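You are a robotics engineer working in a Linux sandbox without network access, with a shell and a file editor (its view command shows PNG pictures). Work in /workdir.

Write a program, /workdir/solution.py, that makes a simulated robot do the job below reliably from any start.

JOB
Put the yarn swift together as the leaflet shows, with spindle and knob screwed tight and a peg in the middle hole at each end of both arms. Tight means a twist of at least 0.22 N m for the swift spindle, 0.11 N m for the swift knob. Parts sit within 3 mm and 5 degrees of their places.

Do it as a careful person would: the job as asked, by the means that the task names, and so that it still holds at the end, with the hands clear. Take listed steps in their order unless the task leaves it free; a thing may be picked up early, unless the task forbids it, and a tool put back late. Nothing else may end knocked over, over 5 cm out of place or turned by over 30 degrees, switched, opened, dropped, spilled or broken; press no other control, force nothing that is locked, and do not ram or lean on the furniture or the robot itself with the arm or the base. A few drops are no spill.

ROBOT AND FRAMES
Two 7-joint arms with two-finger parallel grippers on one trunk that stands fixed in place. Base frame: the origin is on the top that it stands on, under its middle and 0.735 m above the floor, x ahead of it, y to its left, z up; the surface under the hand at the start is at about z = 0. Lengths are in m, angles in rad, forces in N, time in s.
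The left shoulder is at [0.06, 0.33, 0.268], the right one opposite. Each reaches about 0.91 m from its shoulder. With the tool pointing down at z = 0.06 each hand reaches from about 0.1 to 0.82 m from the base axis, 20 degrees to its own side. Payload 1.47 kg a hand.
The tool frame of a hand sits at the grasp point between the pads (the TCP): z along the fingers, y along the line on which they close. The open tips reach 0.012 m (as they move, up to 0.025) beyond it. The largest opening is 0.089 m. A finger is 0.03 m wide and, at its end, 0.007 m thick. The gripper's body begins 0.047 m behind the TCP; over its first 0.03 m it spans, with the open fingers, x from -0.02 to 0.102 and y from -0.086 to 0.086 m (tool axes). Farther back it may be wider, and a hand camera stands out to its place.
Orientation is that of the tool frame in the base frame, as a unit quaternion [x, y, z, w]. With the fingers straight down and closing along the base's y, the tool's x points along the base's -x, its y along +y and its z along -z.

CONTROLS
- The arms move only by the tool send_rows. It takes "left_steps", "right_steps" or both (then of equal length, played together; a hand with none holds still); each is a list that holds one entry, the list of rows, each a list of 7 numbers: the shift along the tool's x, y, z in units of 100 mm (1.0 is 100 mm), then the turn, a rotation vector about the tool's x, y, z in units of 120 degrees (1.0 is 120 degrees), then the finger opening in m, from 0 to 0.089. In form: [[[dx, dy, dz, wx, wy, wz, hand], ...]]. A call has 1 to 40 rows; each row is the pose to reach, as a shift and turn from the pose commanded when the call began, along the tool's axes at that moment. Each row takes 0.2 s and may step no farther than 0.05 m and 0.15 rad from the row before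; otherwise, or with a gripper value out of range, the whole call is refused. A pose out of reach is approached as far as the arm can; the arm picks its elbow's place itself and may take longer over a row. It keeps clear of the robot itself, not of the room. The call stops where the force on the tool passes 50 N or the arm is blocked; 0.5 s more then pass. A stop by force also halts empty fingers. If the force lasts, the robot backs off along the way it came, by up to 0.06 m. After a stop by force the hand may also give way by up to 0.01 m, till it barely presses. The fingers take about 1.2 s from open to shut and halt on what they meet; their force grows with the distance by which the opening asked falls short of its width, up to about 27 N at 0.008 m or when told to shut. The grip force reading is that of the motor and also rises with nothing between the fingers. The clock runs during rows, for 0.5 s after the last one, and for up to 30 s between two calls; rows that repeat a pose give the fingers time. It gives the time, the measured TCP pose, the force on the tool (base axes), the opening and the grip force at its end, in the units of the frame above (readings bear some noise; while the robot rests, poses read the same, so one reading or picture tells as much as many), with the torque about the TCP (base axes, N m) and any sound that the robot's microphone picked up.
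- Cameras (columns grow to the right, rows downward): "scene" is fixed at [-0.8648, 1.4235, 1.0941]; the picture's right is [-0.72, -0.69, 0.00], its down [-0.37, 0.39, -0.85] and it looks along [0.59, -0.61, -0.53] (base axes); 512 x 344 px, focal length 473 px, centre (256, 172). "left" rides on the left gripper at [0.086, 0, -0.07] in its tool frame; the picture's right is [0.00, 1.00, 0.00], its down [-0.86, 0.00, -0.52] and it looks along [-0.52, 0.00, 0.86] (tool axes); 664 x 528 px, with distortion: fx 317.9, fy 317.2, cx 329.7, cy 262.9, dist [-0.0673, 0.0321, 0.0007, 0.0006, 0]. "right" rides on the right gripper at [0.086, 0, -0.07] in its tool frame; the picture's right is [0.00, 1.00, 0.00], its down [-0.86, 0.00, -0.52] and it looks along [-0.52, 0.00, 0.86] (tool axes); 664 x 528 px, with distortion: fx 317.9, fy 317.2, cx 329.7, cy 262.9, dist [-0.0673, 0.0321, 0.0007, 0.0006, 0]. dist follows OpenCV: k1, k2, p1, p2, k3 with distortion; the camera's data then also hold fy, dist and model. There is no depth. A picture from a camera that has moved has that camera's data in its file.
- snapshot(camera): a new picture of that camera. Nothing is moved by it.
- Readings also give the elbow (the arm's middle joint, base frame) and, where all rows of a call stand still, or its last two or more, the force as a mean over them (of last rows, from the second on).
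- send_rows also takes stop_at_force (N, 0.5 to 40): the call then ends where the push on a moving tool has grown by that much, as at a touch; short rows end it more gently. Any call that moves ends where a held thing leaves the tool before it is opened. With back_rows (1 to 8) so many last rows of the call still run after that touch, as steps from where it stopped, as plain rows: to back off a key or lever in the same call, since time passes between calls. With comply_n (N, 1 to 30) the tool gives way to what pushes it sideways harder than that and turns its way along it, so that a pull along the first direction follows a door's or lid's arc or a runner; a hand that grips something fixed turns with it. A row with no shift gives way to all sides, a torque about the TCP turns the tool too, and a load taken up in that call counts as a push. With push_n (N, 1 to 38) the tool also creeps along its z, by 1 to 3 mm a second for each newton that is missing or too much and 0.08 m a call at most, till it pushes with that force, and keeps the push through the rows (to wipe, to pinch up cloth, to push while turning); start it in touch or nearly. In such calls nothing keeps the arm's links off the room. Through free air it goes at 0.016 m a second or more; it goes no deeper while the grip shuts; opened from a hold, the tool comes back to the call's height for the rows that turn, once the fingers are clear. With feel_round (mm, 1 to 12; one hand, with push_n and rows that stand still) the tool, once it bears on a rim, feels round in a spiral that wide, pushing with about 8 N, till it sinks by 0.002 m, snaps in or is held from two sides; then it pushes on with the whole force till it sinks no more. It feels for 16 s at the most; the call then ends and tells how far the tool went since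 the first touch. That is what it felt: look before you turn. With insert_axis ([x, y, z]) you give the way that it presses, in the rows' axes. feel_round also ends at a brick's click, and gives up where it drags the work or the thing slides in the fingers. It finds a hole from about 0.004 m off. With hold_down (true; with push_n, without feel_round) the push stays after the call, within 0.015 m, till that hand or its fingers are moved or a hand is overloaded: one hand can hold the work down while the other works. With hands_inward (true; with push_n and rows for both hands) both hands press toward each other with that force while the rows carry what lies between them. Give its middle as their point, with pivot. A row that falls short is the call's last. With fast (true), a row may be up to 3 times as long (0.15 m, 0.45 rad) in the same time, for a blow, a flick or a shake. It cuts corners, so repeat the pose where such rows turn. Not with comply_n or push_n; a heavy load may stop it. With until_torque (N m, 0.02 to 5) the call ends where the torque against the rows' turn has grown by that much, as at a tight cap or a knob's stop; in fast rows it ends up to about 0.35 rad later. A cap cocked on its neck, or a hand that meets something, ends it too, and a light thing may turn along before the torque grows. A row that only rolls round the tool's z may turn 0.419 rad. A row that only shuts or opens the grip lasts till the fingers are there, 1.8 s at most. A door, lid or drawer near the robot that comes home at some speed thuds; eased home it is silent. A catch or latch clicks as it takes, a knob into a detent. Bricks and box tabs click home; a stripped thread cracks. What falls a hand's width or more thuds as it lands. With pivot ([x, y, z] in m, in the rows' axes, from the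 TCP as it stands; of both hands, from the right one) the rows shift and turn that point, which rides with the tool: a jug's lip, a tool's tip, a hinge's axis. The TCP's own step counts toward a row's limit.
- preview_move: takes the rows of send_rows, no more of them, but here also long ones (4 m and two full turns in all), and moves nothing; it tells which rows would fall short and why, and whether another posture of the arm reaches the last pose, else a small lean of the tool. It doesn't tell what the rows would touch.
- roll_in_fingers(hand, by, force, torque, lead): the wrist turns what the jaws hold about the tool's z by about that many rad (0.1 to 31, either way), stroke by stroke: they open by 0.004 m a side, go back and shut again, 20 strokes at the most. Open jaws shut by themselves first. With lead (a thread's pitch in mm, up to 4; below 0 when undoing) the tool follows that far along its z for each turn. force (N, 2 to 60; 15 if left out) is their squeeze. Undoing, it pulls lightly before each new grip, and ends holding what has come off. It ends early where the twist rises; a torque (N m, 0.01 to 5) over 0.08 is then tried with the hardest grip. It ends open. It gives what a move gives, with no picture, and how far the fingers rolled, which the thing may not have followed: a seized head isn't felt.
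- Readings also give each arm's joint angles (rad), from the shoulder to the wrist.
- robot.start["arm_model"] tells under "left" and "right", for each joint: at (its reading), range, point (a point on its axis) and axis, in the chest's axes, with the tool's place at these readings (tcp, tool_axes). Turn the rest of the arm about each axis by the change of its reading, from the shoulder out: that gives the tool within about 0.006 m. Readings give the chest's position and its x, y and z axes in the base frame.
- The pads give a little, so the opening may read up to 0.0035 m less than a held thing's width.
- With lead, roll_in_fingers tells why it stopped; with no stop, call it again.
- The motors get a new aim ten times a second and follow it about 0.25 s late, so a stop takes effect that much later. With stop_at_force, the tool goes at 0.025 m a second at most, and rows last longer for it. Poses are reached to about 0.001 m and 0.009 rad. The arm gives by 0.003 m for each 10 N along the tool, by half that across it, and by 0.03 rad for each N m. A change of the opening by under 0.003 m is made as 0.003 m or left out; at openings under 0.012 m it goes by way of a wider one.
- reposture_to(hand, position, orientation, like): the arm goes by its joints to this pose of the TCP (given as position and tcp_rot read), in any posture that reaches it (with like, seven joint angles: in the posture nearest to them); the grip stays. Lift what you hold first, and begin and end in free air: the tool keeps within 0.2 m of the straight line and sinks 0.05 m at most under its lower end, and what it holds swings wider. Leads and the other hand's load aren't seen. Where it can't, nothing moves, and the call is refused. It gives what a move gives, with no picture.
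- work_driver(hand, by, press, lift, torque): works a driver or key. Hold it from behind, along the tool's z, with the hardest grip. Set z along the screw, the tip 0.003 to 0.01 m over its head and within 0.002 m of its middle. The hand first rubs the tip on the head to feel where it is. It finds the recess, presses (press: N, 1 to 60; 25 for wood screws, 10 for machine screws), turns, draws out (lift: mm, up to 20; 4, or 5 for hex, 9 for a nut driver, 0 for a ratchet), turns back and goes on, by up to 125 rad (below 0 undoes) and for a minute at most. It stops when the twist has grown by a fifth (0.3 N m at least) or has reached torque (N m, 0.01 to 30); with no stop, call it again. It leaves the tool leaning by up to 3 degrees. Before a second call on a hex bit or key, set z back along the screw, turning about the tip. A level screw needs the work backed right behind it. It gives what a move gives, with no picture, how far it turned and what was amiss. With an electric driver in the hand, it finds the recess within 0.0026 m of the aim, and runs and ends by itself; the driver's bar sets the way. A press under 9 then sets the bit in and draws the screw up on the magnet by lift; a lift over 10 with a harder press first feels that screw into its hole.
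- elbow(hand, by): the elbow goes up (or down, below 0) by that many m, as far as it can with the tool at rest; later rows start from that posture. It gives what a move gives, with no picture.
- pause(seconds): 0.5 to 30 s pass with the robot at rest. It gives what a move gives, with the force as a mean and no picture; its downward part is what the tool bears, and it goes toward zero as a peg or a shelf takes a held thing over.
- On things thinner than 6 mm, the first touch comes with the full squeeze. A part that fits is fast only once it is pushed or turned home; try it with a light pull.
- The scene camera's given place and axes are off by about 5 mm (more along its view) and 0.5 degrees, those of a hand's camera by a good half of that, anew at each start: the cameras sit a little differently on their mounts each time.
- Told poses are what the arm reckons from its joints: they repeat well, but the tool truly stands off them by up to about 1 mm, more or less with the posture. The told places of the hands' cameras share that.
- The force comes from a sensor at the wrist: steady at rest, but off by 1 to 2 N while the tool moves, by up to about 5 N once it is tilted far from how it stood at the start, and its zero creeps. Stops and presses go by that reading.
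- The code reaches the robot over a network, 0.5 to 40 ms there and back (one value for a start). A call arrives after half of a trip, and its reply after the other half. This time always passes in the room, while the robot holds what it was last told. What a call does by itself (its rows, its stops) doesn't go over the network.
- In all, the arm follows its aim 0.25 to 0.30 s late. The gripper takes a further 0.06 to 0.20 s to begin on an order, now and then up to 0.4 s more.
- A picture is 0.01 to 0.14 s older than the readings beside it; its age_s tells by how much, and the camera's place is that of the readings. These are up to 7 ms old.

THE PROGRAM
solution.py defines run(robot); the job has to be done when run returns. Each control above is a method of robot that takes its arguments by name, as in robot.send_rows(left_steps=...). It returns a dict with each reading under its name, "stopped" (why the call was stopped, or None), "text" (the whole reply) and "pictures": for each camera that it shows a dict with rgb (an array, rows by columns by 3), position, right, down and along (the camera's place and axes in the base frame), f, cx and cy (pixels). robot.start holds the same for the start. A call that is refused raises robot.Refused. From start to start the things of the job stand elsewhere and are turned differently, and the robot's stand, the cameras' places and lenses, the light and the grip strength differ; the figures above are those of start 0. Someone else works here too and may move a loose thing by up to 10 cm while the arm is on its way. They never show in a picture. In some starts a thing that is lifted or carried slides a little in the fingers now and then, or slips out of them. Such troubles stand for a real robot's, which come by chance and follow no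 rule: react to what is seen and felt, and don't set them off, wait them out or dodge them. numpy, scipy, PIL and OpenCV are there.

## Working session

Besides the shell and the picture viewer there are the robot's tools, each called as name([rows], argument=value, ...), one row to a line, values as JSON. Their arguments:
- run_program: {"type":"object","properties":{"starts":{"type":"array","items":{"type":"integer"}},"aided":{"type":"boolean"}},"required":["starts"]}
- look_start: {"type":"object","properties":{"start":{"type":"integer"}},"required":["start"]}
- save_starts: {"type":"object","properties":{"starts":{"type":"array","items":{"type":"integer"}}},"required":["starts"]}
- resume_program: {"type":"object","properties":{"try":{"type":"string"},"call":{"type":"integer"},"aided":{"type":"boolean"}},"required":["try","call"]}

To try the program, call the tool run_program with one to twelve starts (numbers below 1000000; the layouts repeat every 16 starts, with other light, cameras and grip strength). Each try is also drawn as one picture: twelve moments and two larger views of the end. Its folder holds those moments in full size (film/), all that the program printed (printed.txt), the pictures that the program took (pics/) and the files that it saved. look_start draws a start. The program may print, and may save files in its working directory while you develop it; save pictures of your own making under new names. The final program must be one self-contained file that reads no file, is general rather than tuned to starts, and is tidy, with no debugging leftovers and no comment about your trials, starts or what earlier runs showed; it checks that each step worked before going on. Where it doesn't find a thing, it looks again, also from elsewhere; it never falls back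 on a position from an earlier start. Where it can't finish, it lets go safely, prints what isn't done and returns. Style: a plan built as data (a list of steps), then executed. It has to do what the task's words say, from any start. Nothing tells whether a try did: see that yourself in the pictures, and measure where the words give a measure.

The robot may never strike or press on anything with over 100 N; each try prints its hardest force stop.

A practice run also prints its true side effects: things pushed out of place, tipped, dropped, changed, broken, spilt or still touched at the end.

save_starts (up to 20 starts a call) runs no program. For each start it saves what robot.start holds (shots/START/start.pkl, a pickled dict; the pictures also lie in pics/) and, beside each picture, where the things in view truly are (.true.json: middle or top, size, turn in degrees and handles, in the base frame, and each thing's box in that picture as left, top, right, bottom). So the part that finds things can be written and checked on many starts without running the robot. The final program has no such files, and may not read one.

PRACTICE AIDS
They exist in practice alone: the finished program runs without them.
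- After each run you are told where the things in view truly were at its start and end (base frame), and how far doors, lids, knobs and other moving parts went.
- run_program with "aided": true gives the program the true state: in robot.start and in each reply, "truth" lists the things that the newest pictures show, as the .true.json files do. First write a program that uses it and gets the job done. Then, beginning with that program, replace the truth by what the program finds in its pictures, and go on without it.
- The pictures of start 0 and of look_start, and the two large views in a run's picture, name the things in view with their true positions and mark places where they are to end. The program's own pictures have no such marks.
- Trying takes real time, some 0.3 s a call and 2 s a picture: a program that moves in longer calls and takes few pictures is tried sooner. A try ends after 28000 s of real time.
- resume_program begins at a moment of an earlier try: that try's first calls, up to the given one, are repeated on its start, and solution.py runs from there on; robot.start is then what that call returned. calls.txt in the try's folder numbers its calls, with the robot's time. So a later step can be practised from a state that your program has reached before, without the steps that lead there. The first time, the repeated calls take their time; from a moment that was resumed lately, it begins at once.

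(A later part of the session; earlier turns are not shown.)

```bash
cd /workdir && cat L.sh; cat st.py; cat shim.py; cat ed.py; ls
```

```text
#!/bin/bash
# L.sh RUN 'start regex' N [brief]
awk "/$2/{p=1} p" runs/$1/log.txt | grep -v "      M " | awk '/preview:/{n++;last=$0;next} {if(n){sub(/.*\(row/,"(row",last);print "      [" n " previews] " substr(last,1,70);n=0} print}' | sed 's/ J\[[^]]*\] / /; s/ T \[[^]]*\]//; s/^     //; s/stop_at_force/saf/' | { if [ -n "$4" ]; then grep -v '^ #[0-9]* [0-9]*s '; else cat; fi; } | cut -c1-${W:-200} | head -$3
from dev import *
import _all
def job_at(run,k):
    st=pickle.load(open(f'/workdir/runs/{run}/state_{k}.pkl','rb'));n=int(run.split('start')[1])%16
    class R:
        start=pickle.load(open(f'/workdir/shots/{n}/start.pkl','rb'))
    J=Job(R,[Part(n,s) for n,s in PARTS.items()]);J.scene.board=Part('board',BOARD,st['board'])
    for n,(T,m,*_) in st['parts'].items():
        if m is True: m=next((x.on for x in PLAN if x.part==n),'board')
        J.parts[n].pose,J.parts[n].base=T,J.parts.get(m,J.scene.board) if m else None
    for h,d in zip(J.hands,st['hands']): h.__dict__.update(d);h.load=h.load and J.parts[h.load];h.tcp=h.aim;h.twist=h.polar(h.aim)[3]
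    return J


# ================================================================ DEV SHIM
import pickle, base64, time, traceback, os
np.set_printoptions(precision=4, suppress=True, linewidth=200)
_LOG = open('log.txt', 'w')
def log(*a):
    print(*a, file=_LOG, flush=True)
def _p(T):
    if T is None: return 'None'
    e = Rotation.from_matrix(T[:3, :3]).as_euler('ZYX', degrees=True)
    return '(%.1f %.1f %.1f y%.1f t%.1f)' % (*(T[:3, 3] * 1000), e[0], np.degrees(tilt(T)))
class _Robot:
    def __init__(s, robot):
        s._r = robot; s.start = robot.start; s.Refused = robot.Refused; s.n = RESUME_CALL; s.shots = []; s.truth = robot.start.get('truth'); s.t = 0
    def __getattr__(s, name):
        def f(**kw):
            r = getattr(s._r, name)(**kw)
            s.n += 1
            if name == 'preview_move':
                if not r['text'].startswith('every'): log('      preview:', r['text'][:240])
                return r
            s.t = r.get('time', s.t)
            if r.get('truth'): s.truth = r['truth']
            if name != 'snapshot':
                side = kw.get('hand') or ('left' if 'left_steps' in kw else 'right')
                o = {k: v for k, v in kw.items() if 'steps' not in k}
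                ex = ' | '.join(l for l in r['text'].split('\n') if not l.startswith(('left_', 'right_', 'chest', 'time', 'left joints', 'right joints', 'truth')))
                ex = ex.replace("the force on the tool changed by as much as was asked; the commanded pose now lies on the row's line, as far along as the tool got", 'TOUCH').replace('the torque grew by the amount asked; the commanded pose is now the measured one', 'TORQUE')
                log('      #%d %.0fs %s %s n%d %s' % (s.n, s.t, name[:4], side[0], len(kw.get(side + '_steps', [[]])[0]), o or ''), np.round(np.array(r[side + '_position']) * 1000, 1), 'w%.1f' % (r[side + '_width'] * 1000),
                    'F', np.round(r[side + '_wrist_force'], 1), 'T', np.round(r[side + '_ft_torque'], 2), 'J%s' % np.round(r[side + '_joint angles'], 1).tolist(), ex[:260])
            else:
                s.last = r
            return r
        return f
def _snap(): return {p.name: (p.pose, p.base and p.base.name) for p in JOB.parts.values()}
_look = Hand.look
def _dev_look(s):
    v = _look(s); R = s.robot; pic = dict(R.last['pictures'][s.side])
    pic['rgb'] = cv2.imencode('.jpg', pic['rgb'], [cv2.IMWRITE_JPEG_QUALITY, 97, cv2.IMWRITE_JPEG_SAMPLING_FACTOR, cv2.IMWRITE_JPEG_SAMPLING_FACTOR_444])[1]
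    R.shots.append(dict(call=R.n, side=s.side, pic=pic, tcp=s.tcp, w=s.width, mount=s.mount.copy(), truth=R.last.get('truth'), grip=s.grip, load=s.load and s.load.name,
                        before=_snap()))
    log('      #%d shot %d %s' % (R.n, len(R.shots) - 1, s.side)); return v
Hand.look = _dev_look
def terr(part):
    T = JOB.left.robot.truth
    if not T or part.pose is None: return ''
    key = {'lower foot': 'lower swift foot', 'upper foot': 'upper swift foot'}.get(part.name, [w for w in part.name.split() if w not in ('lower', 'upper')][0])
    T = [x for x in T if key in x['name'] and ('arm' not in part.name or (x['tilt'] > 90) == ('upper' in part.name))]
    if not T: return ''
    c = part.shape.corners; mid = apply(part.pose, [(c.min(0) + c.max(0)) / 2])[0]
    x = min(T, key=lambda x: norm(x['centre'] - mid)); return 'err %s true %s y%.0f t%d' % (np.round((mid - x['centre']) * 1000, 1), x['centre'], x['yaw'], x['tilt'])
def truth(*keys):
    for x in JOB.left.robot.truth or []:
        if any(k in x['name'] for k in keys): log('   T', x['name'], x['centre'], x['yaw'], x['tilt'])
def _after(cls, name, text):
    f = getattr(cls, name, None)
    if f is None: return
    def g(s, *a, **k):
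        t0 = time.process_time()
        try: r = f(s, *a, **k)
        except Setback as e:
            log('  !', name, e); raise
        if name in ('locate', 'sight_load', 'sight_swift', 'close_on') and JOB.left.robot.shots: JOB.left.robot.shots[-1]['after'] = _snap()
        try: tx = text(s, r, *a, **k)
        except Exception as e: tx = repr(e)
        log('   ', name, tx, '%.1fs' % (time.process_time() - t0)); return r
    g.__name__ = name
    setattr(cls, name, g)
_fit = fit
FITS = []
def fit(*a, **k):
    global LAST
    LAST = _fit(*a, **k); FITS.append(LAST); del FITS[:-60]
    if a[2] is ROCKING:
        h = next(h for h in JOB.hands if h.load); tip = apply(h.load.pose, [(0, 0, -0.016)])[0]; t = apply(inv(LAST.pose), [tip])[0]; e = np.sign(t[0])
        log('    rock sh%.2f hole z %.2f  tip radial %.2f tang %.2f depth %.2f' % (LAST.share(), 1000 * apply(LAST.pose, [(e * 0.145, 0, 0.018)])[0, 2], 1000 * (e * t[0] - 0.145), 1000 * e * t[1], 1000 * (0.018 - t[2])))
    return LAST
def chosen(part):
    return next((f for f in FITS[::-1] if any(p.pose is part.pose for p in f.parts)), LAST)
_after(Scene, 'search', lambda s, r, p, *a, **k: (p.name, r and ('q%.2f' % r.quality, _p(r.pose), terr(r.parts[0]))))
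_after(Bench, 'calibrate', lambda s, r, h, *a: (h.side, np.round(h.mount * 1000, 1).tolist(), 'q%.2f' % LAST.quality))
_after(Bench, 'locate', lambda s, r, p, h: (p.name, 'q%.2f' % chosen(p).quality, _p(p.pose), terr(p)))
_after(Bench, 'close_on', lambda s, r, h, p, t: (p.name, 'sh%.2f' % LAST.share(), _p(LAST.pose), terr(LAST.parts[0]), 'grip', _p(h.grip)))
_after(Bench, 'sight_load', lambda s, r, h, v: ('sh%.2f q%.2f' % (chosen(h.load).share(), chosen(h.load).quality), 'grip', _p(h.grip), terr(h.load)))
def _sw(s, r, *a):
    L = chosen(s.parts['lower foot'])
    return ('sh%.2f' % L.share(), [(p.name, '%.2f' % L.share(part=k), _p(p.pose)) for k, p in enumerate(L.parts) if p.shape.length and p.name != 'upper foot'], terr(L.parts[0]))
_after(Bench, 'sight_swift', _sw)
_after(Bench, 'first_in_reach', lambda s, r, o, what, *a: '%s: %s %s c%.2f %s %s' % (what, r.hand.side[0].upper(), np.round(r.hand.polar(r.tcp), 2).tolist(), r.cost, r.opening or '', '' if r.direct or not r.part else 'INDIRECT'))
for _n in ('feel_in', 'find_nut', 'catch_thread', 'steer_in', 'enter_peg'):
    _after(Job, _n, lambda s, r, h, st, f: (r, 'over floor %.1f' % ((h.load.pose - s.seat(st))[2, 3] * 1000), 'free', np.round(f, 1)))
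_after(Bench, 'in_place', lambda s, r, p, v: (p.name, bool(r), 'sh%.2f' % LAST.share(), 'd%.1f' % (1000 * apart(LAST.pose, p.pose)[0]), _p(LAST.pose), terr(LAST.parts[0])))
_after(Job, 'steady', lambda s, r: r.side)
_after(Job, 'hold_peg', lambda s, r, h, p: (h.side, h.force.round(1)))
ALL_STEPS = list(PLAN)
for _s in PLAN: _s.enter = getattr(Job, _s.enter.__name__)
_after(Bench, 'set_down', lambda s, r, *a: '')
_init = Job.__init__
def _dev_init(s, robot, *a):
    global JOB
    _init(s, robot, *a); JOB = s
    if RESUME_STATE:
        st = pickle.loads(base64.b64decode(RESUME_STATE))
        s.scene.board = Part('board', BOARD, st['board']); s.home = st.get('home', st['parts']['lower foot'][0])
        for n, (T, m, *_) in st['parts'].items():
            if m is True: m = next((x.on for x in ALL_STEPS if x.part == n), 'board')
            if n in s.parts: s.parts[n].pose, s.parts[n].base = T, s.parts.get(m, s.scene.board) if m else None
        for h, d in zip(s.hands, st['hands']):
            h.__dict__.update(d); h.load = h.load and s.parts[h.load]
Job.__init__ = _dev_init
def checkpoint(k):
    s = JOB; n = s.left.robot.n
    if s.scene.board is not None:
        pickle.dump(dict(call=n, step=k, home=s.home, board=s.scene.board.pose, parts=_snap(),
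                         hands=[dict(mount=h.mount, aim=h.aim, opening=h.opening, grip=h.grip, source=h.source, load=h.load and h.load.name) for h in s.hands]), open('state_%s.pkl' % k, 'wb'))
    log('=== STEP', k, 'call', n)
SEEN = []
def dump(): pickle.dump(JOB.left.robot.shots, open('shots.pkl', 'wb'))
def _wrap_step(k, st):
    act = st.action
    def a(job, step):
        checkpoint(k if k not in SEEN else '%dr%d' % (k, SEEN.count(k))); SEEN.append(k); log('===', act.__name__, step.part)
        try: act(job, step)
        except Setback as e:
            log('  !!', e); dump(); raise
        for p in job.mounted(): log('      M', p.name, _p(p.pose), terr(p))
        dump()
    a.__name__ = act.__name__; a.__doc__ = act.__doc__
    st.action = a
_run = run
def run(robot):
    R = _Robot(robot)
    for k, st in enumerate(PLAN): _wrap_step(k, st)
    del PLAN[STOP_STEP:]
    n = len(PLAN)
    del PLAN[:RESUME_STEP]
    t0 = time.process_time()
    try:
        _run(R); checkpoint(n)
        if 'experiment' in globals(): experiment(JOB)
    except Exception:
        log(traceback.format_exc()); print(traceback.format_exc()[-700:])
    finally:
        pickle.dump(R.shots, open('shots.pkl', 'wb'))
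        print('calls', R.n, 'shots', len(R.shots), 'sim %.0f cpu %.0f' % (R.t, time.process_time() - t0))
def path(f): return '/workdir/'+(f if '.' in f else f'src/{f}.py')
def sub(f,*pairs):
    f=path(f);s=open(f).read()
    for a,b in zip(pairs[::2],pairs[1::2]):
        assert s.count(a)==1,(f,s.count(a),a)
        s=s.replace(a,b)
    open(f,'w').write(s)
def cut(f,a,b,new):
    f=path(f);s=open(f).read();assert s.count(a)==1,(a,s.count(a));i=s.index(a);j=s.index(b,i+1) if b else len(s)
    open(f,'w').write(s[:i]+new+s[j:])
L.sh
_all.py
build.py
dev.py
e1.py
e2.py
e3.py
e4.py
e40.py
e41.py
e46.py
e47.py
e5.py
e6.py
e7.py
e8.py
ed.py
final_041.py
lg.py
lib0.py
lib1.py
mk.py
mock.py
mont.py
o0.txt
o1.txt
o2.txt
parts1.py
pics
pv.py
pv2.py
runs
sh.py
shim.py
shots
solution.py
src
src_017
src_020
src_027
src_032
src_037
src_041
src_042
src_044
src_045
src_046
st.py
start0
t1.py
t10.py
t11.py
t12.py
t13.py
t14.py
t15.py
t16.py
t17.py
t18.py
t19.py
t2.py
t20.py
t21.py
t22.py
t23.py
t24.py
t25.py
t26.py
t27.py
t28.py
t29.py
t3.py
t30.py
t31.py
t32.py
t33.py
t34.py
t35.py
t36.py
t37.py
t4.py
t42.py
t44.py
t45.py
t46.py
t47.py
t48.py
t49.py
t5.py
t50.py
t51.py
t52.py
t6.py
t7.py
t8.py
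t9.py
tab.py
tr.sh
vis1.py
x1.py
x18.py
x19.py
x21.py
x22.py
x23.py
x24.py
x25.py
x26.py
x27.py
x28.py
x29.py
x30.py
x31.py
x33.py
x34.py
x35.py
x36.py
x43.py
xw.py
```

```bash
cd /workdir && W=200 ./L.sh 046_start103 '=== STEP 17' 150 b
```

```text
=== STEP 17 call 470
=== put peg 3
    first_in_reach to the peg 3: R [0.23, 0.1, 0.1, -3.14, 0.0, 0.0] c0.66 0.038  0.1s
 #476 shot 83 right
    locate ('peg 3', 'q1.00', '(291.6 -306.5 26.9 y-0.5 t0.0)', 'err [ 1.6 -0.5 -0.6] true [0.29, -0.306, 0.062] y-90 t0') 0.1s
    first_in_reach to the peg 3: R [0.23, 0.1, 0.1, -3.14, 0.0, 0.0] c0.16 0.038  0.0s
 #480 shot 84 right
    close_on ('peg 3', 'sh0.95', '(290.5 -306.4 26.6 y-0.5 t0.1)', 'err [ 0.5 -0.4 -0.9] true [0.29, -0.306, 0.062] y-90 t0', 'grip', '(-0.7 0.0 76.3 y6.4 t179.9)') 0.1s
    first_in_reach to the place of the peg 3: R [0.39, 1.35, 0.16, -3.07, -0.0, 0.0] c0.21   0.0s
 #486 shot 85 right
    sight_load ('sh0.56 q0.56', 'grip', '(4.1 16.4 87.4 y5.4 t164.5)', 'err [-2.3 -0.2  7.5] true [0.157, 0.05, 0.142] y-18 t13') 5.5s
    sight_swift ('sh0.88', [('lower foot', '0.53', '(290.0 51.4 9.0 y-90.1 t0.0)'), ('lower arm', '0.93', '(290.0 51.4 63.4 y-90.0 t0.0)'), ('upper arm', '0.99', '(290.0 51.4 63.4 y-0.0 t0.0)')], 'err
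 #488 shot 86 right
    sight_load ('sh0.78 q0.78', 'grip', '(0.1 18.8 101.0 y6.0 t165.4)', 'err [-2.2 -3.9 -5.7] true [0.146, 0.051, 0.129] y-17 t6') 5.7s
 #489 shot 87 right
    rock sh0.97 hole z 79.03  tip radial 2.00 tang 6.62 depth 6.14
 #491 shot 88 right
    rock sh0.98 hole z 79.20  tip radial -0.08 tang 1.07 depth 6.85
 #493 shot 89 right
    rock sh0.95 hole z 72.04  tip radial 0.63 tang 1.77 depth 7.06
 #496 shot 90 right
    rock sh0.96 hole z 80.25  tip radial 0.69 tang 1.55 depth 16.08
 #498 shot 91 right
    rock sh0.96 hole z 80.30  tip radial 0.60 tang 1.60 depth 16.14
 #500 shot 92 right
    rock sh0.96 hole z 79.25  tip radial 0.63 tang 1.81 depth 15.99
 #502 shot 93 right
    rock sh0.96 hole z 78.08  tip radial 0.29 tang 1.45 depth 16.30
    steer_in (True, 'over floor -3.6', 'free', array([-0.2, -0.1, -0.1])) 6.9s
    enter_peg (True, 'over floor -3.6', 'free', array([-0.2, -0.1, -0.1])) 6.9s
 #505 shot 94 right
    sight_swift ('sh0.79', [('lower foot', '0.55', '(298.0 47.2 9.0 y-91.7 t0.0)'), ('lower arm', '0.85', '(298.0 47.2 63.4 y-55.1 t0.0)'), ('upper arm', '0.78', '(298.0 47.2 63.4 y35.4 t0.0)')], 'err
    in_place ('peg 3', False, 'sh0.00', 'd0.1', '(179.9 -36.8 81.4 y35.4 t0.0)', 'err [96.9  8.2 55.9] true [0.083, -0.045, 0.06] y-65 t121') 0.1s
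 #507 shot 95 right
 #509 shot 96 right
    sight_swift ('sh0.88', [('lower foot', '0.94', '(298.4 47.0 9.0 y-91.1 t0.0)'), ('lower arm', '0.81', '(298.4 47.0 63.4 y-48.7 t0.0)'), ('upper arm', '0.91', '(298.4 47.0 63.4 y40.8 t0.0)')], 'err
    in_place ('peg 3', False, 'sh0.02', 'd0.5', '(189.0 -48.1 81.4 y40.8 t0.5)', 'err [108.1  13.7 105.9] true [0.081, -0.062, 0.01] y-5 t90') 0.1s
  !! the peg 3 is not seen in its place
 #514 shot 97 left
 #516 shot 98 left
    sight_swift ('sh0.88', [('lower foot', '0.97', '(298.9 46.8 9.0 y-91.3 t0.0)'), ('lower arm', '0.77', '(298.9 46.8 63.4 y-49.0 t0.0)'), ('upper arm', '0.96', '(298.9 46.8 63.4 y40.4 t0.0)')], 'err
 #518 shot 99 left
 #520 shot 100 left
    sight_swift ('sh0.92', [('lower foot', '0.96', '(298.8 46.8 9.0 y-91.4 t0.0)'), ('lower arm', '0.84', '(298.8 46.8 63.4 y-49.1 t0.0)'), ('upper arm', '0.96', '(298.8 46.8 63.4 y40.5 t0.0)')], 'err
    in_place ('peg 1', False, 'sh0.31', 'd1.8', '(203.3 154.6 81.4 y-49.1 t0.5)', 'err [ 0.3  6.3 -6.1] true [0.203, 0.148, 0.122] y7 t11') 0.1s
 #525 shot 101 right
 #527 shot 102 right
    sight_swift ('sh0.95', [('lower foot', '0.97', '(298.4 46.8 9.0 y-90.8 t0.0)'), ('lower arm', '0.95', '(298.4 46.8 63.4 y-48.7 t0.0)'), ('upper arm', '0.98', '(298.4 46.8 63.4 y40.7 t0.0)')], 'err
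    in_place ('peg 2', False, 'sh0.09', 'd0.2', '(394.3 -61.9 81.4 y-48.7 t0.2)', 'err [ 191.4 -209.8   -6.1] true [0.203, 0.148, 0.122] y7 t11') 0.1s
 #532 shot 103 left
 #534 shot 104 left
    search ('peg 1', ('q0.98', '(257.6 203.4 18.9 y-87.4 t90.0)', 'err [-0.9 -0.1 -0.1] true [0.293, 0.205, 0.019] y93 t90')) 0.7s
 #536 shot 105 left
 #538 shot 106 left
 #543 shot 107 right
 #545 shot 108 right
    search ('peg 2', None) 12.2s
 #549 shot 109 left
 #551 shot 110 left
 #553 shot 111 left
 #555 shot 112 left
 #559 shot 113 right
 #561 shot 114 right
 #563 shot 115 right
 #565 shot 116 right
    search ('peg 2', ('q0.97', '(84.6 -26.8 9.9 y174.9 t90.0)', 'err [ 0.5  0.9 -0.1] true [0.081, -0.062, 0.01] y-5 t90')) 15.5s
 #567 shot 117 right
 #572 shot 118 left
 #574 shot 119 left
    sight_swift ('sh0.87', [('lower foot', '0.98', '(298.9 46.9 9.0 y-91.3 t0.0)'), ('lower arm', '0.78', '(298.9 46.9 63.4 y-49.0 t0.0)'), ('upper arm', '0.96', '(298.9 46.9 63.4 y40.4 t0.0)')], 'err
=== STEP 17r1 call 574
=== put peg 3
 #580 shot 120 right
    sight_swift ('sh0.91', [('lower foot', '0.97', '(298.3 47.7 9.0 y-90.9 t0.0)'), ('lower arm', '0.88', '(298.3 47.7 63.4 y-48.6 t0.0)'), ('upper arm', '0.97', '(298.3 47.7 63.4 y40.7 t0.0)')], 'err
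 #586 shot 121 right
    sight_swift ('sh0.92', [('lower foot', '0.89', '(296.5 47.6 9.0 y-91.2 t0.0)'), ('lower arm', '0.91', '(296.5 47.6 63.4 y-46.6 t0.0)'), ('upper arm', '0.99', '(296.5 47.6 63.4 y43.5 t0.0)')], 'err
 #592 shot 122 left
    sight_swift ('sh0.91', [('lower foot', '0.96', '(296.9 46.7 9.0 y-91.3 t0.0)'), ('lower arm', '0.97', '(296.9 46.7 63.4 y-47.0 t0.0)'), ('upper arm', '0.88', '(296.9 46.7 63.4 y43.2 t0.0)')], 'err
 #598 shot 123 left
    sight_swift ('sh0.82', [('lower foot', '0.87', '(297.9 46.4 9.0 y-91.9 t0.0)'), ('lower arm', '0.91', '(297.9 46.4 63.4 y-38.8 t0.0)'), ('upper arm', '0.98', '(297.9 46.4 63.4 y51.2 t0.0)')], 'err
    first_in_reach to the peg 3: R [0.31, 1.14, 0.16, -3.14, 0.0, 0.0] c0.50 0.038  0.1s
 #605 shot 124 right
    search ('peg 3', None) 5.1s
 #607 shot 125 right
 #609 shot 126 right
    search ('peg 3', None) 8.5s
 #613 shot 127 left
 #615 shot 128 left
 #617 shot 129 left
 #619 shot 130 left
 #623 shot 131 right
 #625 shot 132 right
 #627 shot 133 right
 #629 shot 134 right
    search ('peg 3', ('q1.00', '(256.5 225.5 18.9 y92.5 t90.0)', 'err [-1.1 -0.8 -0.1] true [0.292, 0.228, 0.019] y-86 t90')) 15.5s
 #634 shot 135 left
 #636 shot 136 left
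    locate ('peg 3', 'q0.98', '(256.9 225.8 18.9 y-85.6 t90.0)', 'err [-0.7 -0.3 -0.1] true [0.292, 0.228, 0.019] y-86 t90') 30.2s
  ! first_in_reach no hand has a free way to the peg 3
  ! first_in_reach no hand has a free way to the peg 3
  !! no hand has a free way to the peg 3
 #638 shot 137 left
 #640 shot 138 left
    sight_swift ('sh0.88', [('lower foot', '0.96', '(297.6 46.7 9.0 y-91.6 t0.0)'), ('lower arm', '0.79', '(297.6 46.7 63.4 y-38.8 t0.0)'), ('upper arm', '0.98', '(297.6 46.7 63.4 y51.2 t0.0)')], 'err
=== STEP 17r2 call 642
=== put peg 3
 #645 shot 139 left
 #647 shot 140 left
    search ('peg 3', ('q1.00', '(246.1 182.9 18.9 y-87.7 t90.0)', 'err [-0.4 -0.8 -0.1] true [0.281, 0.185, 0.019] y-88 t90')) 0.7s
 #649 shot 141 left
 #651 shot 142 left
  ! first_in_reach no hand has a free way to the peg 3
  !! no hand has a free way to the peg 3
 #653 shot 143 left
 #655 shot 144 left
    sight_swift ('sh0.88', [('lower foot', '0.97', '(297.5 46.2 9.0 y-91.6 t0.0)'), ('lower arm', '0.79', '(297.5 46.2 63.4 y-38.8 t0.0)'), ('upper arm', '0.98', '(297.5 46.2 63.4 y51.2 t0.0)')], 'err
=== STEP 17r3 call 657
=== put peg 3
 #660 shot 145 left
 #662 shot 146 left
    search ('peg 3', ('q0.99', '(257.5 225.0 18.9 y-86.4 t90.0)', 'err [-0.  -0.9 -0.1] true [0.292, 0.228, 0.019] y-86 t90')) 1.2s
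 #664 shot 147 left
 #666 shot 148 left
    first_in_reach to the peg 3: L [0.41, -1.52, 0.03, -3.28, 0.0, 0.0] c6.49 0.038 INDIRECT 0.0s
 #671 shot 149 left
    locate ('peg 3', 'q0.94', '(84.3 -25.5 8.0 y172.9 t90.3)', 'err [ 0.1  2.2 -2.2] true [0.081, -0.062, 0.01] y-5 t90') 0.1s
    first_in_reach to the peg 3: L [0.41, -1.52, 0.03, -3.28, 0.0, 0.0] c6.23 0.038 INDIRECT 0.0s
 #675 shot 150 left
    close_on ('peg 3', 'sh0.58', '(84.4 -24.5 8.1 y172.5 t90.3)', 'err [ 0.1  3.1 -2. ] true [0.081, -0.062, 0.01] y-5 t90', 'grip', '(-54.3 -0.0 20.5 y93.4 t89.5)') 0.1s
    first_in_reach to set the peg 3 down: L [0.58, -1.02, 0.04, -3.79, -0.01, -0.0] c0.90  INDIRECT 0.6s
 #683 shot 151 left
    locate ('peg 3', 'q0.97', '(367.6 -110.5 18.8 y174.5 t90.0)', 'err [ 0.3  0.1 -0.2] true [0.364, -0.145, 0.019] y-6 t90') 0.1s
    set_down  0.8s
    first_in_reach to the peg 3: R [0.35, 0.52, 0.04, -2.19, 0.78, -0.55] c1.83 0.038  0.1s
 #691 shot 152 right
    locate ('peg 3', 'q0.93', '(366.3 -110.7 18.8 y174.8 t90.0)', 'err [-0.8 -0.1 -0.2] true [0.364, -0.145, 0.019] y-6 t90') 0.1s
    first_in_reach to the peg 3: R [0.35, 0.52, 0.04, -2.18, 0.78, -0.54] c1.35 0.038  0.0s
 #695 shot 153 right
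    close_on ('peg 3', 'sh0.68', '(366.1 -111.3 18.7 y175.2 t90.0)', 'err [-1.9 -0.6 -0.3] true [0.365, -0.145, 0.019] y-5 t90', 'grip', '(12.7 0.0 48.2 y-163.9 t144.3)') 0.1s
    first_in_reach to the place of the peg 3: R [0.28, 0.45, 0.07, -3.62, 0.29, 0.55] c0.17   0.0s
 #701 shot 154 right
    sight_load ('sh1.00 q1.00', 'grip', '(12.4 0.3 48.4 y-164.3 t145.2)', 'err [0.3 0.  0.2] true [0.291, -0.21, 0.107] y-84 t0') 0.2s
    first_in_reach to the peg 3: R [0.26, 0.48, 0.1, -3.14, 0.0, 0.0] c0.50 0.038  0.1s
 #710 shot 155 right
    locate ('peg 3', 'q1.00', '(291.3 -209.7 27.0 y-92.0 t0.0)', 'err [ 0.3  0.3 -0.5] true [0.291, -0.21, 0.062] y-84 t0') 0.2s
    first_in_reach to the peg 3: R [0.26, 0.48, 0.1, -3.14, 0.0, 0.0] c0.02 0.038  0.0s
 #714 shot 156 right
    close_on ('peg 3', 'sh1.00', '(290.8 -209.7 26.7 y-92.3 t0.1)', 'err [-0.2  0.3 -0.8] true [0.291, -0.21, 0.062] y-84 t0', 'grip', '(-0.9 0.0 76.6 y120.1 t179.8)') 0.1s
    first_in_reach to the place of the peg 3: R [0.3, 1.06, 0.16, -4.88, -0.0, 0.0] c0.18   0.0s
 #719 shot 157 right
```

```bash
cd /workdir && cat sh.py; cat t51.py; python sh.py 046_start103 85 86
```

```text
"""sh.py RUN idx[:r:k]... : logged shots with the believed parts (blue on edge / red not)"""
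from dev import *
import _all
def load_shots(run):
    S=pickle.load(open(f'/workdir/runs/{run}/shots.pkl','rb'))
    for s in S:
        if s['pic']['rgb'].ndim<3: s['pic']['rgb']=cv2.imdecode(s['pic']['rgb'],1)
    return S
def vw(s): return View(s['pic'],s['mount'].copy(),s['tcp'],s['w'])
def parts_of(d):
    P={n:Part(n,PARTS.get(n,RACK),T) for n,(T,m) in d.items() if T is not None}
    for n,(T,m) in d.items():
        if m is True: m=next((x.on for x in PLAN if x.part==n),'board')
        if m and n in P: P[n].base=P.get(m,P[n])
    return P
def marked(view,parts,scale=1,gamma=0.75):
    im=draw(view,[],scale,gamma=gamma);S=[silhouettes(view,p) for p in parts]
    for k,p in enumerate(parts):
        o=outline(view,p,S[k],[s for j,g in enumerate(S) if j!=k for s in g])
        if o and len(o[0])>2:
            px=view.project(o[0]);off,st=find_edges(view,px,o[1],o[2],o[4],2)
            for u,a,b in zip(px,off,st): cv2.circle(im,tuple(((u+0.5)*scale-0.5).round().astype(int)),0 if scale<2 else 1,(0,80,255) if abs(a)<1.3 and b>4 else (255,255,0) if b<=4 else (255,0,255),-1)
    return im
if __name__=='__main__':
    S=load_shots(sys.argv[1]);ims=[]
    for a in sys.argv[2:]:
        a=a.split(':');i=int(a[0]);s=S[i];v=vw(s);P=parts_of(s.get('after',s['before']))
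        if len(a)>1:
            r=int(a[1]);k=max(1,round(300/r));im=marked(v,list(P.values()),k)
            c=v.project(P[a[2].replace('_',' ')].middle if len(a)>2 else apply(s['tcp'],[(0,0,0.035)])[0]).round().astype(int);u=min(max(c[0],r),664-r);w=min(max(c[1],r),528-r)
            im=im[(w-r)*k:(w+r)*k,(u-r)*k:(u+r)*k].copy()
        else: im=marked(v,list(P.values()))
        cv2.putText(im,str(i),(5,22),0,0.7,(255,255,255),2);ims.append(im)
    sheet(ims,cols=min(3,len(ims)) if len(ims)!=4 else 2)
import glob,re,sys,collections
import numpy as np
N=collections.Counter()
for f in sorted(glob.glob('runs/0[234]*_start*/log.txt')):
    g0=None;shot=None
    for l in open(f):
        m=re.search(r'shot (\d+)',l)
        if m: shot=m[1]
        m=re.search(r"close_on \('([\w ]+)'.*'grip', '\((\S+) (\S+) (\S+) y\S+ t([\d.]+)",l)
        if m: name=m[1];g0=np.array([float(m[k]) for k in (2,3,4,5)]);first=True
        if 'hold_peg' in l: g0=gp;name=np_
        elif 'to hold the peg' in l: gp=g0;np_=name
        m=re.search(r"sight_load \('sh([\d.]+) q([\d.]+)', 'grip', '\((\S+) (\S+) (\S+) y\S+ t([\d.]+)\)', '(.*?)'",l)
        if m and g0 is not None:
            g=np.array([float(m[k]) for k in (3,4,5,6)]);d=g-g0;N[re.sub(r' \d','',name)]+=1
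            e=re.search(r'err \[(.*?)\]',m[7]);e=np.array(e[1].split(),float) if e else np.zeros(3)
            if np.linalg.norm(d[:3])>4 or abs(d[3])>5 or float(m[2])<0.6 or np.linalg.norm(e)>4.5: print(f.split('/')[1],shot,name,'q',m[2],'d',d.round(1),m[7][:60])
print(N)
```

View /workdir/pics/a.png

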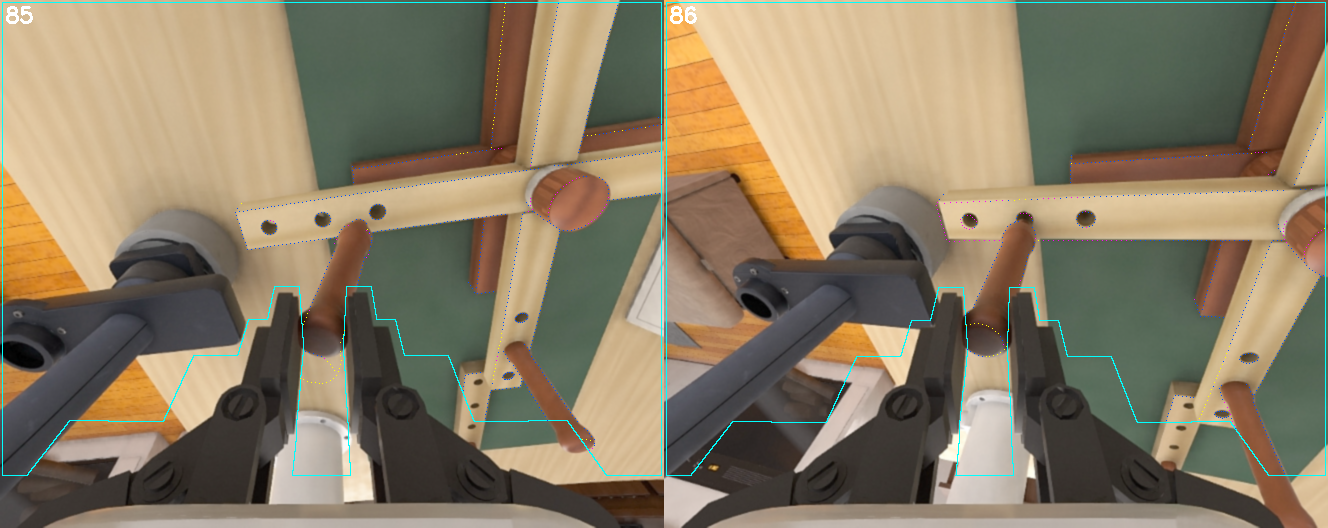

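```bash
cd /workdir && python t51.py | grep -E "peg|Counter" | grep -E "^04|^03[7-9]|Counter" | cut -c1-160; cat t52.py; W=200 ./L.sh 042_start76 '=== STEP 15' 70 b | grep -E "rock|steer|sight_load|===|in_place"
```

```text
037_start36 72 peg 2 q 0.94 d [-0.8 -2.4 -4.  -2.3] err [0.2 0.5 1. ] true [0.335, -0.094, 0.166] y-86 t2
037_start41 79 peg 2 q 0.30 d [ 0.3  0.1  0.  -0.5] err [-0.4  0.  -0.2] true [0.337, -0.044, 0.162] y-92 t0
037_start41 84 peg 3 q 0.30 d [ 0.7  0.4  0.3 -0.6] err [-0.3  0.  -0.4] true [0.196, 0.105, 0.136] y-17 t0
037_start45 94 peg 3 q 0.26 d [-0.5  3.4 -0.1 -1.8] err [ 0.5 -0.7 -1.3] true [0.146, 0.004, 0.137] y0 t0
037_start50 73 peg 2 q 0.91 d [ 0.  -2.4 -3.6 -2. ] err [ 1.  -0.8  0.2] true [0.292, 0.058, 0.165] y-118 t2
042_start67 90 peg 4 q 0.29 d [-1.6  0.2  3.9 -1. ] err [-0.9  2.9 -4.7] true [0.485, -0.049, 0.163] y-146 t1
042_start67 91 peg 4 q 0.87 d [-2.1 -0.3  3.7 -1.1] err [-1.   2.7 -4.7] true [0.487, -0.051, 0.167] y-146 t1
042_start77 94 peg 3 q 0.22 d [ 0.3  0.1 -0.2 -1.6] err [ 0.3 -0.8 -0.6] true [0.145, 0.002, 0.136] y2 t2
042_start79 98 peg 4 q 0.12 d [-0.2  0.8  0.1 -1. ] err [-0.8 -1.6 -0.8] true [0.486, -0.05, 0.163] y-150 t0
042_start80 95 peg 4 q 0.09 d [-0.6  1.1  0.1 -1.7] err [ 0.3 -0.6 -0.5] true [0.435, 0.197, 0.162] y-118 t1
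042_start81 76 peg 2 q 0.32 d [ 1.3  0.3  0.  -0.6] err [-0.4 -0.  -0.1] true [0.341, -0.196, 0.162] y-74 t1
044_start89 126 peg 2 q 0.31 d [-0.4  0.4  0.  -0.6] err [-0.1 -0.4 -0.4] true [0.338, -0.044, 0.162] y-136 t0
045_start94 182 peg 4 q 0.35 d [-2.7  0.9  3.7  0.7] err [ 0.2  2.  -4.1] true [0.491, 0.11, 0.161] y106 t0
046_start103 85 peg 3 q 0.56 d [  4.8  16.4  11.1 -15.4] err [-2.3 -0.2  7.5] true [0.157, 0.05, 0.142] y-18 t13
046_start103 86 peg 3 q 0.78 d [  0.8  18.8  24.7 -14.5] err [-2.2 -3.9 -5.7] true [0.146, 0.051, 0.129] y-17 t6
046_start103 157 peg 3 q 0.66 d [  1.6 -17.1  11.8 -14.4] err [-0.6 -1.6  6.3] true [0.212, -0.058, 0.143] y-156 t14
046_start103 158 peg 3 q 0.96 d [ -2.2 -18.7  21.2 -13.4] err [-1.1  1.3 -3.5] true [0.208, -0.067, 0.13] y-156 t4
046_start103 197 peg 4 q 0.31 d [-0.6  0.4 -0.5 -0.7] err [-0.1 -0.3 -1.2] true [0.35, 0.189, 0.163] y178 t1
046_start105 97 peg 4 q 0.28 d [-0.7 -0.6  0.1 -1.2] err [ 0.2 -0.6 -0.6] true [0.484, 0.099, 0.164] y0 t0
046_start107 58 peg 1 q 0.95 d [-1.2 -2.4 -3.2 -2.4] err [ 0.6 -0.5 -0.6] true [0.338, 0.296, 0.166] y-26 t2
046_start107 59 peg 1 q 0.95 d [-1.6 -2.8 -3.2 -2.2] err [-0.3  0.4 -0.5] true [0.34, 0.295, 0.136] y-26 t1
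046_start108 90 peg 3 q 0.18 d [-3.  -2.8 -0.2 -2.5] err [ 0.3 -0.9 -2.9] true [0.193, -0.15, 0.139] y28 t1
046_start108 101 peg 3 q 0.22 d [-2.6 -2.9 -0.2 -2.4] err [ 0.3 -1.  -2.9] true [0.193, -0.147, 0.139] y28 t1
046_start108 116 peg 3 q 0.19 d [-2.5 -2.6 -0.2 -2.4] err [ 0.3 -1.1 -2.7] true [0.194, -0.147, 0.139] y28 t1
Counter({'peg': 420, 'spindle': 98, 'knob': 85, 'upper foot': 74, 'lower arm': 73, 'upper arm': 73, 'lower ring': 68, 'upper ring': 62})
import glob,re,sys,collections
import numpy as np
R=[]
for f in sorted(glob.glob('runs/0[234]*_start*/log.txt')):
    zs=[];state=0;sw=None
    for l in open(f):
        if 'sight_load' in l: zs=[]
        m=re.search(r'rock sh\S+ hole z ([\d.]+).*depth (\S+)',l)
        if m: zs.append(float(m[1]));dep=float(m[2])
        if 'steer_in (True' in l: state=1
        if 'steer_in (False' in l: print('   FAIL',f.split('/')[1],zs)
        m=re.search(r"sight_swift.*?\((\S+) (\S+) \S+ y\S+ t0.0\).*?63.4 y(\S+)",l.replace("('",' '). replace("'(",'(',1))
        m=re.search(r"lower foot', '[\d.]+', '\((\S+) (\S+) .*?63.4 y(\S+)",l)
        if m:
            now=np.array([float(m[k]) for k in (1,2,3)])
            if state==1: R.append((zs[-1],zs[0],min(zs),len(zs),dep,f.split('/')[1],(now-sw).round(1)));state=0
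            sw=now
R.sort(key=lambda r:r[0])
for r in R[:14]: print(r)
print('...',len(R),np.percentile([r[0] for r in R],[10,50,90]),np.percentile([r[1] for r in R],[3,10,50,90,100]))
for r in R[14:]:
    if abs(r[6][2])>2 or np.abs(r[6][:2]).max()>2: print(r)
=== STEP 15 call 394
=== put peg 1
    sight_load ('sh0.91 q0.91', 'grip', '(-0.6 0.1 76.4 y-39.1 t179.5)', 'err [ 1.   0.3 -0.7] true [0.339, -0.006, 0.162] y-45 t0') 0.1s
    sight_load ('sh0.76 q0.76', 'grip', '(-0.5 0.5 76.4 y-39.1 t179.6)', 'err [ 0.5 -0.6 -0.9] true [0.349, -0.006, 0.136] y-48 t1') 0.1s
    rock sh1.00 hole z 81.32  tip radial -0.72 tang -1.02 depth -3.27
    rock sh0.98 hole z 81.26  tip radial -0.35 tang 0.47 depth 6.77
    rock sh0.98 hole z 80.76  tip radial -0.01 tang 0.34 depth 14.37
    rock sh0.97 hole z 81.41  tip radial 0.12 tang 0.29 depth 15.02
    rock sh0.97 hole z 81.39  tip radial 0.10 tang 0.71 depth 16.30
    rock sh0.96 hole z 81.09  tip radial 0.18 tang 0.40 depth 16.80
    rock sh0.96 hole z 81.19  tip radial 0.15 tang 0.42 depth 16.80
    rock sh0.97 hole z 80.06  tip radial 0.08 tang 0.27 depth 16.87
    steer_in (True, 'over floor -2.2', 'free', array([1.7, 1. , 0.4])) 1.5s
    in_place ('peg 1', True, 'sh1.00', 'd0.4', '(348.9 -4.9 81.4 y-93.0 t0.7)', 'err [1.3 0.  0.9] true [0.348, -0.005, 0.115] y-47 t0') 0.1s
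=== STEP 16 call 428
=== put peg 2
    sight_load ('sh0.97 q0.97', 'grip', '(0.0 1.0 76.0 y-29.5 t179.3)', 'err [ 0.5  0.  -0.9] true [0.334, -0.295, 0.162] y-61 t1') 0.1s
    in_place ('peg 2', True, 'sh1.00', 'd0.2', '(334.8 -294.9 81.4 y-92.5 t0.5)', 'err [1.2 0.1 0.9] true [0.334, -0.295, 0.115] y-60 t0') 0.1s
=== STEP 17 call 459
=== put peg 3
    sight_load ('sh0.78 q0.78', 'grip', '(-0.9 1.0 76.7 y-19.3 t179.4)', 'err [ 0.   0.1 -0.5] true [0.198, -0.143, 0.161] y9 t1') 0.2s
```

```bash
cd /workdir && W=170 ./L.sh 042_start76 '=== STEP 17' 70 | sed -n '22,62p'; echo; W=170 ./L.sh 046_start108 '=== STEP 17' 170 b | grep -E "rock|steer|sight_load|===|in_place"; python sh.py 046_start108 90:130 91:130 97:130
```

```text
 #475 990s send r n5  [ 196.  -142.   178.4] w19.2 F [1.5 1.  0.4] 
 #476 shot 82 right
    sight_load ('sh0.77 q0.77', 'grip', '(-1.4 1.2 76.8 y-19.3 t179.3)', 'err [ 0.2  0.3 -0.9] true [0.196, -0.144, 0.137] y9 t0') 0.1s
 #477 shot 83 right
    rock sh0.88 hole z 81.41  tip radial 0.14 tang 0.82 depth -4.22
 #478 993s send r n11 {'saf': 3} [ 196.2 -141.6  168.2] w19.2 F [1.8 1.1 0.6] 
 #479 shot 84 right
    rock sh0.87 hole z 81.37  tip radial -0.11 tang 0.46 depth 5.94
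 #480 995s send r n9 {'saf': 3} [ 196.7 -141.7  159.9] w19.2 F [1.4 0.7 0.3] 
 #481 shot 85 right
    rock sh0.88 hole z 81.64  tip radial -0.37 tang 0.52 depth 14.51
 #482 996s send r n1  [ 196.7 -141.7  158.8] w19.2 F [1.7 0.8 0.3] 
 #483 shot 86 right
    rock sh0.89 hole z 81.56  tip radial -0.50 tang 0.61 depth 15.53
 #484 997s send r n1  [ 196.7 -141.7  158.9] w19.2 F [1.6 1.  0.4] 
 #485 shot 87 right
    rock sh0.88 hole z 81.56  tip radial -0.62 tang 0.51 depth 15.43
 #486 998s send r n1  [ 196.7 -141.8  157.7] w19.2 F [1.7 0.9 0.3] 
 #487 shot 88 right
    rock sh0.88 hole z 81.50  tip radial -0.54 tang 0.53 depth 16.57
 #488 999s send r n1  [ 196.  -140.9  157. ] w19.2 F [2.1 0.9 0.5] 
 #489 shot 89 right
    rock sh0.85 hole z 81.36  tip radial 0.33 tang 0.07 depth 17.13
 #490 1000s send r n1  [ 196.  -141.   157.1] w19.2 F [2.  1.  0.5] 
 #491 shot 90 right
    rock sh0.86 hole z 81.40  tip radial 0.15 tang -0.03 depth 17.08
 #492 1001s send r n1  [ 195.9 -141.2  155.8] w19.2 F [2.  1.  0.4] 
 #493 shot 91 right
    rock sh0.86 hole z 80.20  tip radial 0.37 tang 0.27 depth 17.17
    steer_in (True, 'over floor -2.4', 'free', array([1.7, 1. , 0.3])) 1.7s
    enter_peg (True, 'over floor -2.4', 'free', array([1.7, 1. , 0.3])) 1.7s
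 #494 1002s send r n1  [ 195.9 -141.2  155.8] w32.5 F [2.  1.  0.4] 
 #495 1004s send r n5  [ 196.5 -141.3  205.7] w32.5 F [1.7 1.2 0.2] 
 #496 shot 92 right
    sight_swift ('sh0.79', [('lower foot', '0.50', '(341.5 -149.9 9.0 y-90.3 t0.0)'), ('lower arm', '0.86', '(341.5 -149.9 63.4 y-92.6 t0.0)'), ('upper arm', '0.88', '(34
    in_place ('peg 3', True, 'sh0.92', 'd0.5', '(196.2 -142.7 81.3 y-2.8 t0.4)', 'err [0.2 0.6 0.8] true [0.196, -0.143, 0.115] y9 t0') 0.1s
=== STEP 18 call 496
=== put peg 4
    first_in_reach to the peg 4: R [0.31, -0.43, 0.1, -3.14, 0.0, 0.0] c0.50 0.038  0.0s
 #498 1012s send r n22  [ 341.7 -457.8  152.6] w32.5 F [1.6 0.9 0.3] 
 #499 1013s send r n1  [ 340.5 -456.8  152.7] w32.5 F [1.6 1.  0.7] 

=== STEP 17 call 470
=== put peg 3
    sight_load ('sh0.78 q0.78', 'grip', '(-3.8 -2.8 76.3 y-25.7 t177.5)', 'err [-0.2 -1.3 -3.7] true [0.193, -0.151, 0.165] y28 t2') 0.1s
    sight_load ('sh0.18 q0.18', 'grip', '(-4.1 -2.8 76.3 y-25.7 t177.3)', 'err [ 0.3 -0.9 -2.9] true [0.193, -0.15, 0.139] y28 t1') 5.9s
    rock sh0.84 hole z 81.36  tip radial -0.10 tang 0.72 depth -4.21
    rock sh0.83 hole z 78.22  tip radial 0.03 tang -0.33 depth 3.75
    rock sh0.80 hole z 78.46  tip radial 0.51 tang 0.28 depth 4.08
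    rock sh0.83 hole z 78.69  tip radial 0.13 tang -0.52 depth 3.71
    rock sh0.82 hole z 78.34  tip radial -0.14 tang -0.32 depth 3.67
    rock sh0.80 hole z 78.07  tip radial 0.67 tang 0.18 depth 3.58
    rock sh0.82 hole z 78.13  tip radial -1.11 tang 0.23 depth 3.59
    rock sh0.83 hole z 78.10  tip radial 0.60 tang 0.08 depth 3.22
    rock sh0.83 hole z 78.18  tip radial 0.52 tang 0.33 depth 3.70
    steer_in (False, 'over floor 9.1', 'free', array([ 0.4,  0.1, -0.7])) 7.2s
    sight_load ('sh0.76 q0.76', 'grip', '(-3.7 -2.6 76.3 y-25.7 t177.7)', 'err [ 0.1 -0.8 -2.9] true [0.193, -0.149, 0.165] y29 t1') 0.1s
    sight_load ('sh0.22 q0.22', 'grip', '(-3.7 -2.9 76.3 y-25.7 t177.4)', 'err [ 0.3 -1.  -2.9] true [0.193, -0.147, 0.139] y28 t1') 5.7s
    rock sh0.82 hole z 78.22  tip radial -0.37 tang -1.54 depth -7.37
    rock sh0.83 hole z 75.32  tip radial 0.40 tang 0.11 depth 3.91
    rock sh0.85 hole z 75.41  tip radial 0.41 tang 0.16 depth 3.90
    rock sh0.83 hole z 75.12  tip radial 0.66 tang 0.02 depth 3.70
    rock sh0.80 hole z 81.23  tip radial -0.29 tang 2.23 depth 9.65
    rock sh0.84 hole z 81.19  tip radial -0.10 tang 2.04 depth 17.21
    rock sh0.87 hole z 81.43  tip radial -0.25 tang 2.05 depth 18.95
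    rock sh0.85 hole z 81.37  tip radial -0.32 tang 1.99 depth 18.58
    rock sh0.82 hole z 81.13  tip radial -0.22 tang 1.85 depth 19.34
    rock sh0.84 hole z 80.09  tip radial -0.05 tang 2.06 depth 19.51
    rock sh0.85 hole z 80.17  tip radial -0.09 tang 2.09 depth 19.48
    rock sh0.84 hole z 78.91  tip radial 0.12 tang 1.84 depth 19.63
    rock sh0.85 hole z 77.63  tip radial -0.28 tang 1.72 depth 19.06
    steer_in (False, 'over floor -6.8', 'free', array([ 0.3, -0.5, -0.7])) 7.5s
    sight_load ('sh0.78 q0.78', 'grip', '(-3.4 -3.0 76.3 y-25.7 t177.6)', 'err [-0.6 -0.7 -3. ] true [0.194, -0.148, 0.165] y28 t1') 0.1s
    sight_load ('sh0.19 q0.19', 'grip', '(-3.6 -2.6 76.3 y-25.7 t177.4)', 'err [ 0.3 -1.1 -2.7] true [0.194, -0.147, 0.139] y28 t1') 5.5s
    rock sh0.84 hole z 81.40  tip radial -0.55 tang 1.04 depth -4.43
    rock sh0.83 hole z 78.32  tip radial -0.44 tang -0.69 depth 3.60
    rock sh0.79 hole z 78.86  tip radial 0.33 tang 0.05 depth 3.73
    rock sh0.81 hole z 79.78  tip radial -0.06 tang 1.50 depth 5.06
    rock sh0.83 hole z 81.23  tip radial -0.30 tang 1.70 depth 6.31
    rock sh0.86 hole z 81.32  tip radial -0.05 tang 1.63 depth 14.20
    rock sh0.83 hole z 81.31  tip radial -0.35 tang 1.89 depth 15.29
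    rock sh0.85 hole z 81.29  tip radial -0.36 tang 1.77 depth 15.17
    rock sh0.85 hole z 81.32  tip radial -0.23 tang 1.94 depth 16.19
    rock sh0.82 hole z 81.38  tip radial -0.08 tang 1.78 depth 17.36
    rock sh0.82 hole z 81.30  tip radial -0.23 tang 1.79 depth 17.27
    rock sh0.86 hole z 81.24  tip radial -0.26 tang 1.60 depth 18.62
    rock sh0.86 hole z 80.99  tip radial -0.42 tang 1.84 depth 19.27
    steer_in (False, 'over floor -3.7', 'free', array([ 0. , -0.3, -0.9])) 7.4s
    sight_load ('sh0.97 q0.97', 'grip', '(-2.1 -2.3 74.0 y-25.7 t178.1)', 'err [ 0.4 -0.4 -0.8] true [0.34, -0.554, 0.111] y-61 t1') 0.1s
    in_place ('peg 1', True, 'sh1.00', 'd1.0', '(343.8 -7.7 81.4 y-92.4 t0.6)', 'err [0.2 0.2 0.9] true [0.344, -0.008, 0.115] y-60 t0') 0.1s
    in_place ('peg 2', True, 'sh0.87', 'd0.4', '(331.7 -297.5 81.4 y-92.5 t0.3)', 'err [-0.1 -0.5  0.9] true [0.332, -0.297, 0.115] y-61 t0') 0.1s
=== STEP 17r1 call 600
=== put peg 3
    sight_load ('sh0.95 q0.95', 'grip', '(-0.0 0.4 76.6 y-13.3 t179.1)', 'err [ 0.5 -0.7 -0.5] true [0.194, -0.143, 0.163] y-166 t0') 0.1s
    sight_load ('sh0.95 q0.95', 'grip', '(-0.4 0.2 76.7 y-13.3 t179.0)', 'err [-0.1 -0.2 -1. ] true [0.193, -0.145, 0.137] y-166 t1') 0.1s
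    rock sh0.90 hole z 81.01  tip radial 0.35 tang 0.15 depth -4.48
    rock sh0.92 hole z 80.93  tip radial 0.05 tang -0.50 depth 6.63
    rock sh0.91 hole z 80.87  tip radial 0.04 tang -0.88 depth 14.07
    rock sh0.91 hole z 80.91  tip radial -0.17 tang -0.93 depth 15.02
    rock sh0.93 hole z 81.03  tip radial -0.12 tang -0.83 depth 16.04
    rock sh0.93 hole z 81.01  tip radial -0.13 tang -0.74 depth 16.01
    rock sh0.92 hole z 80.30  tip radial -0.10 tang -0.90 depth 16.51
    steer_in (True, 'over floor -1.6', 'free', array([ 0.5,  0. , -0.5])) 1.1s
    in_place ('peg 3', True, 'sh0.96', 'd0.2', '(193.1 -145.6 81.3 y-2.7 t0.7)', 'err [ 0.1 -1.   0.8] true [0.193, -0.145, 0.115] y-166 t0') 0.1s
=== STEP 18 call 631
=== put peg 4
    sight_load ('sh0.80 q0.80', 'grip', '(-0.0 0.2 76.7 y-125.5 t179.2)', 'err [ 0.5 -1.  -0.9] true [0.483, -0.16, 0.163] y-105 t1') 0.1s
```

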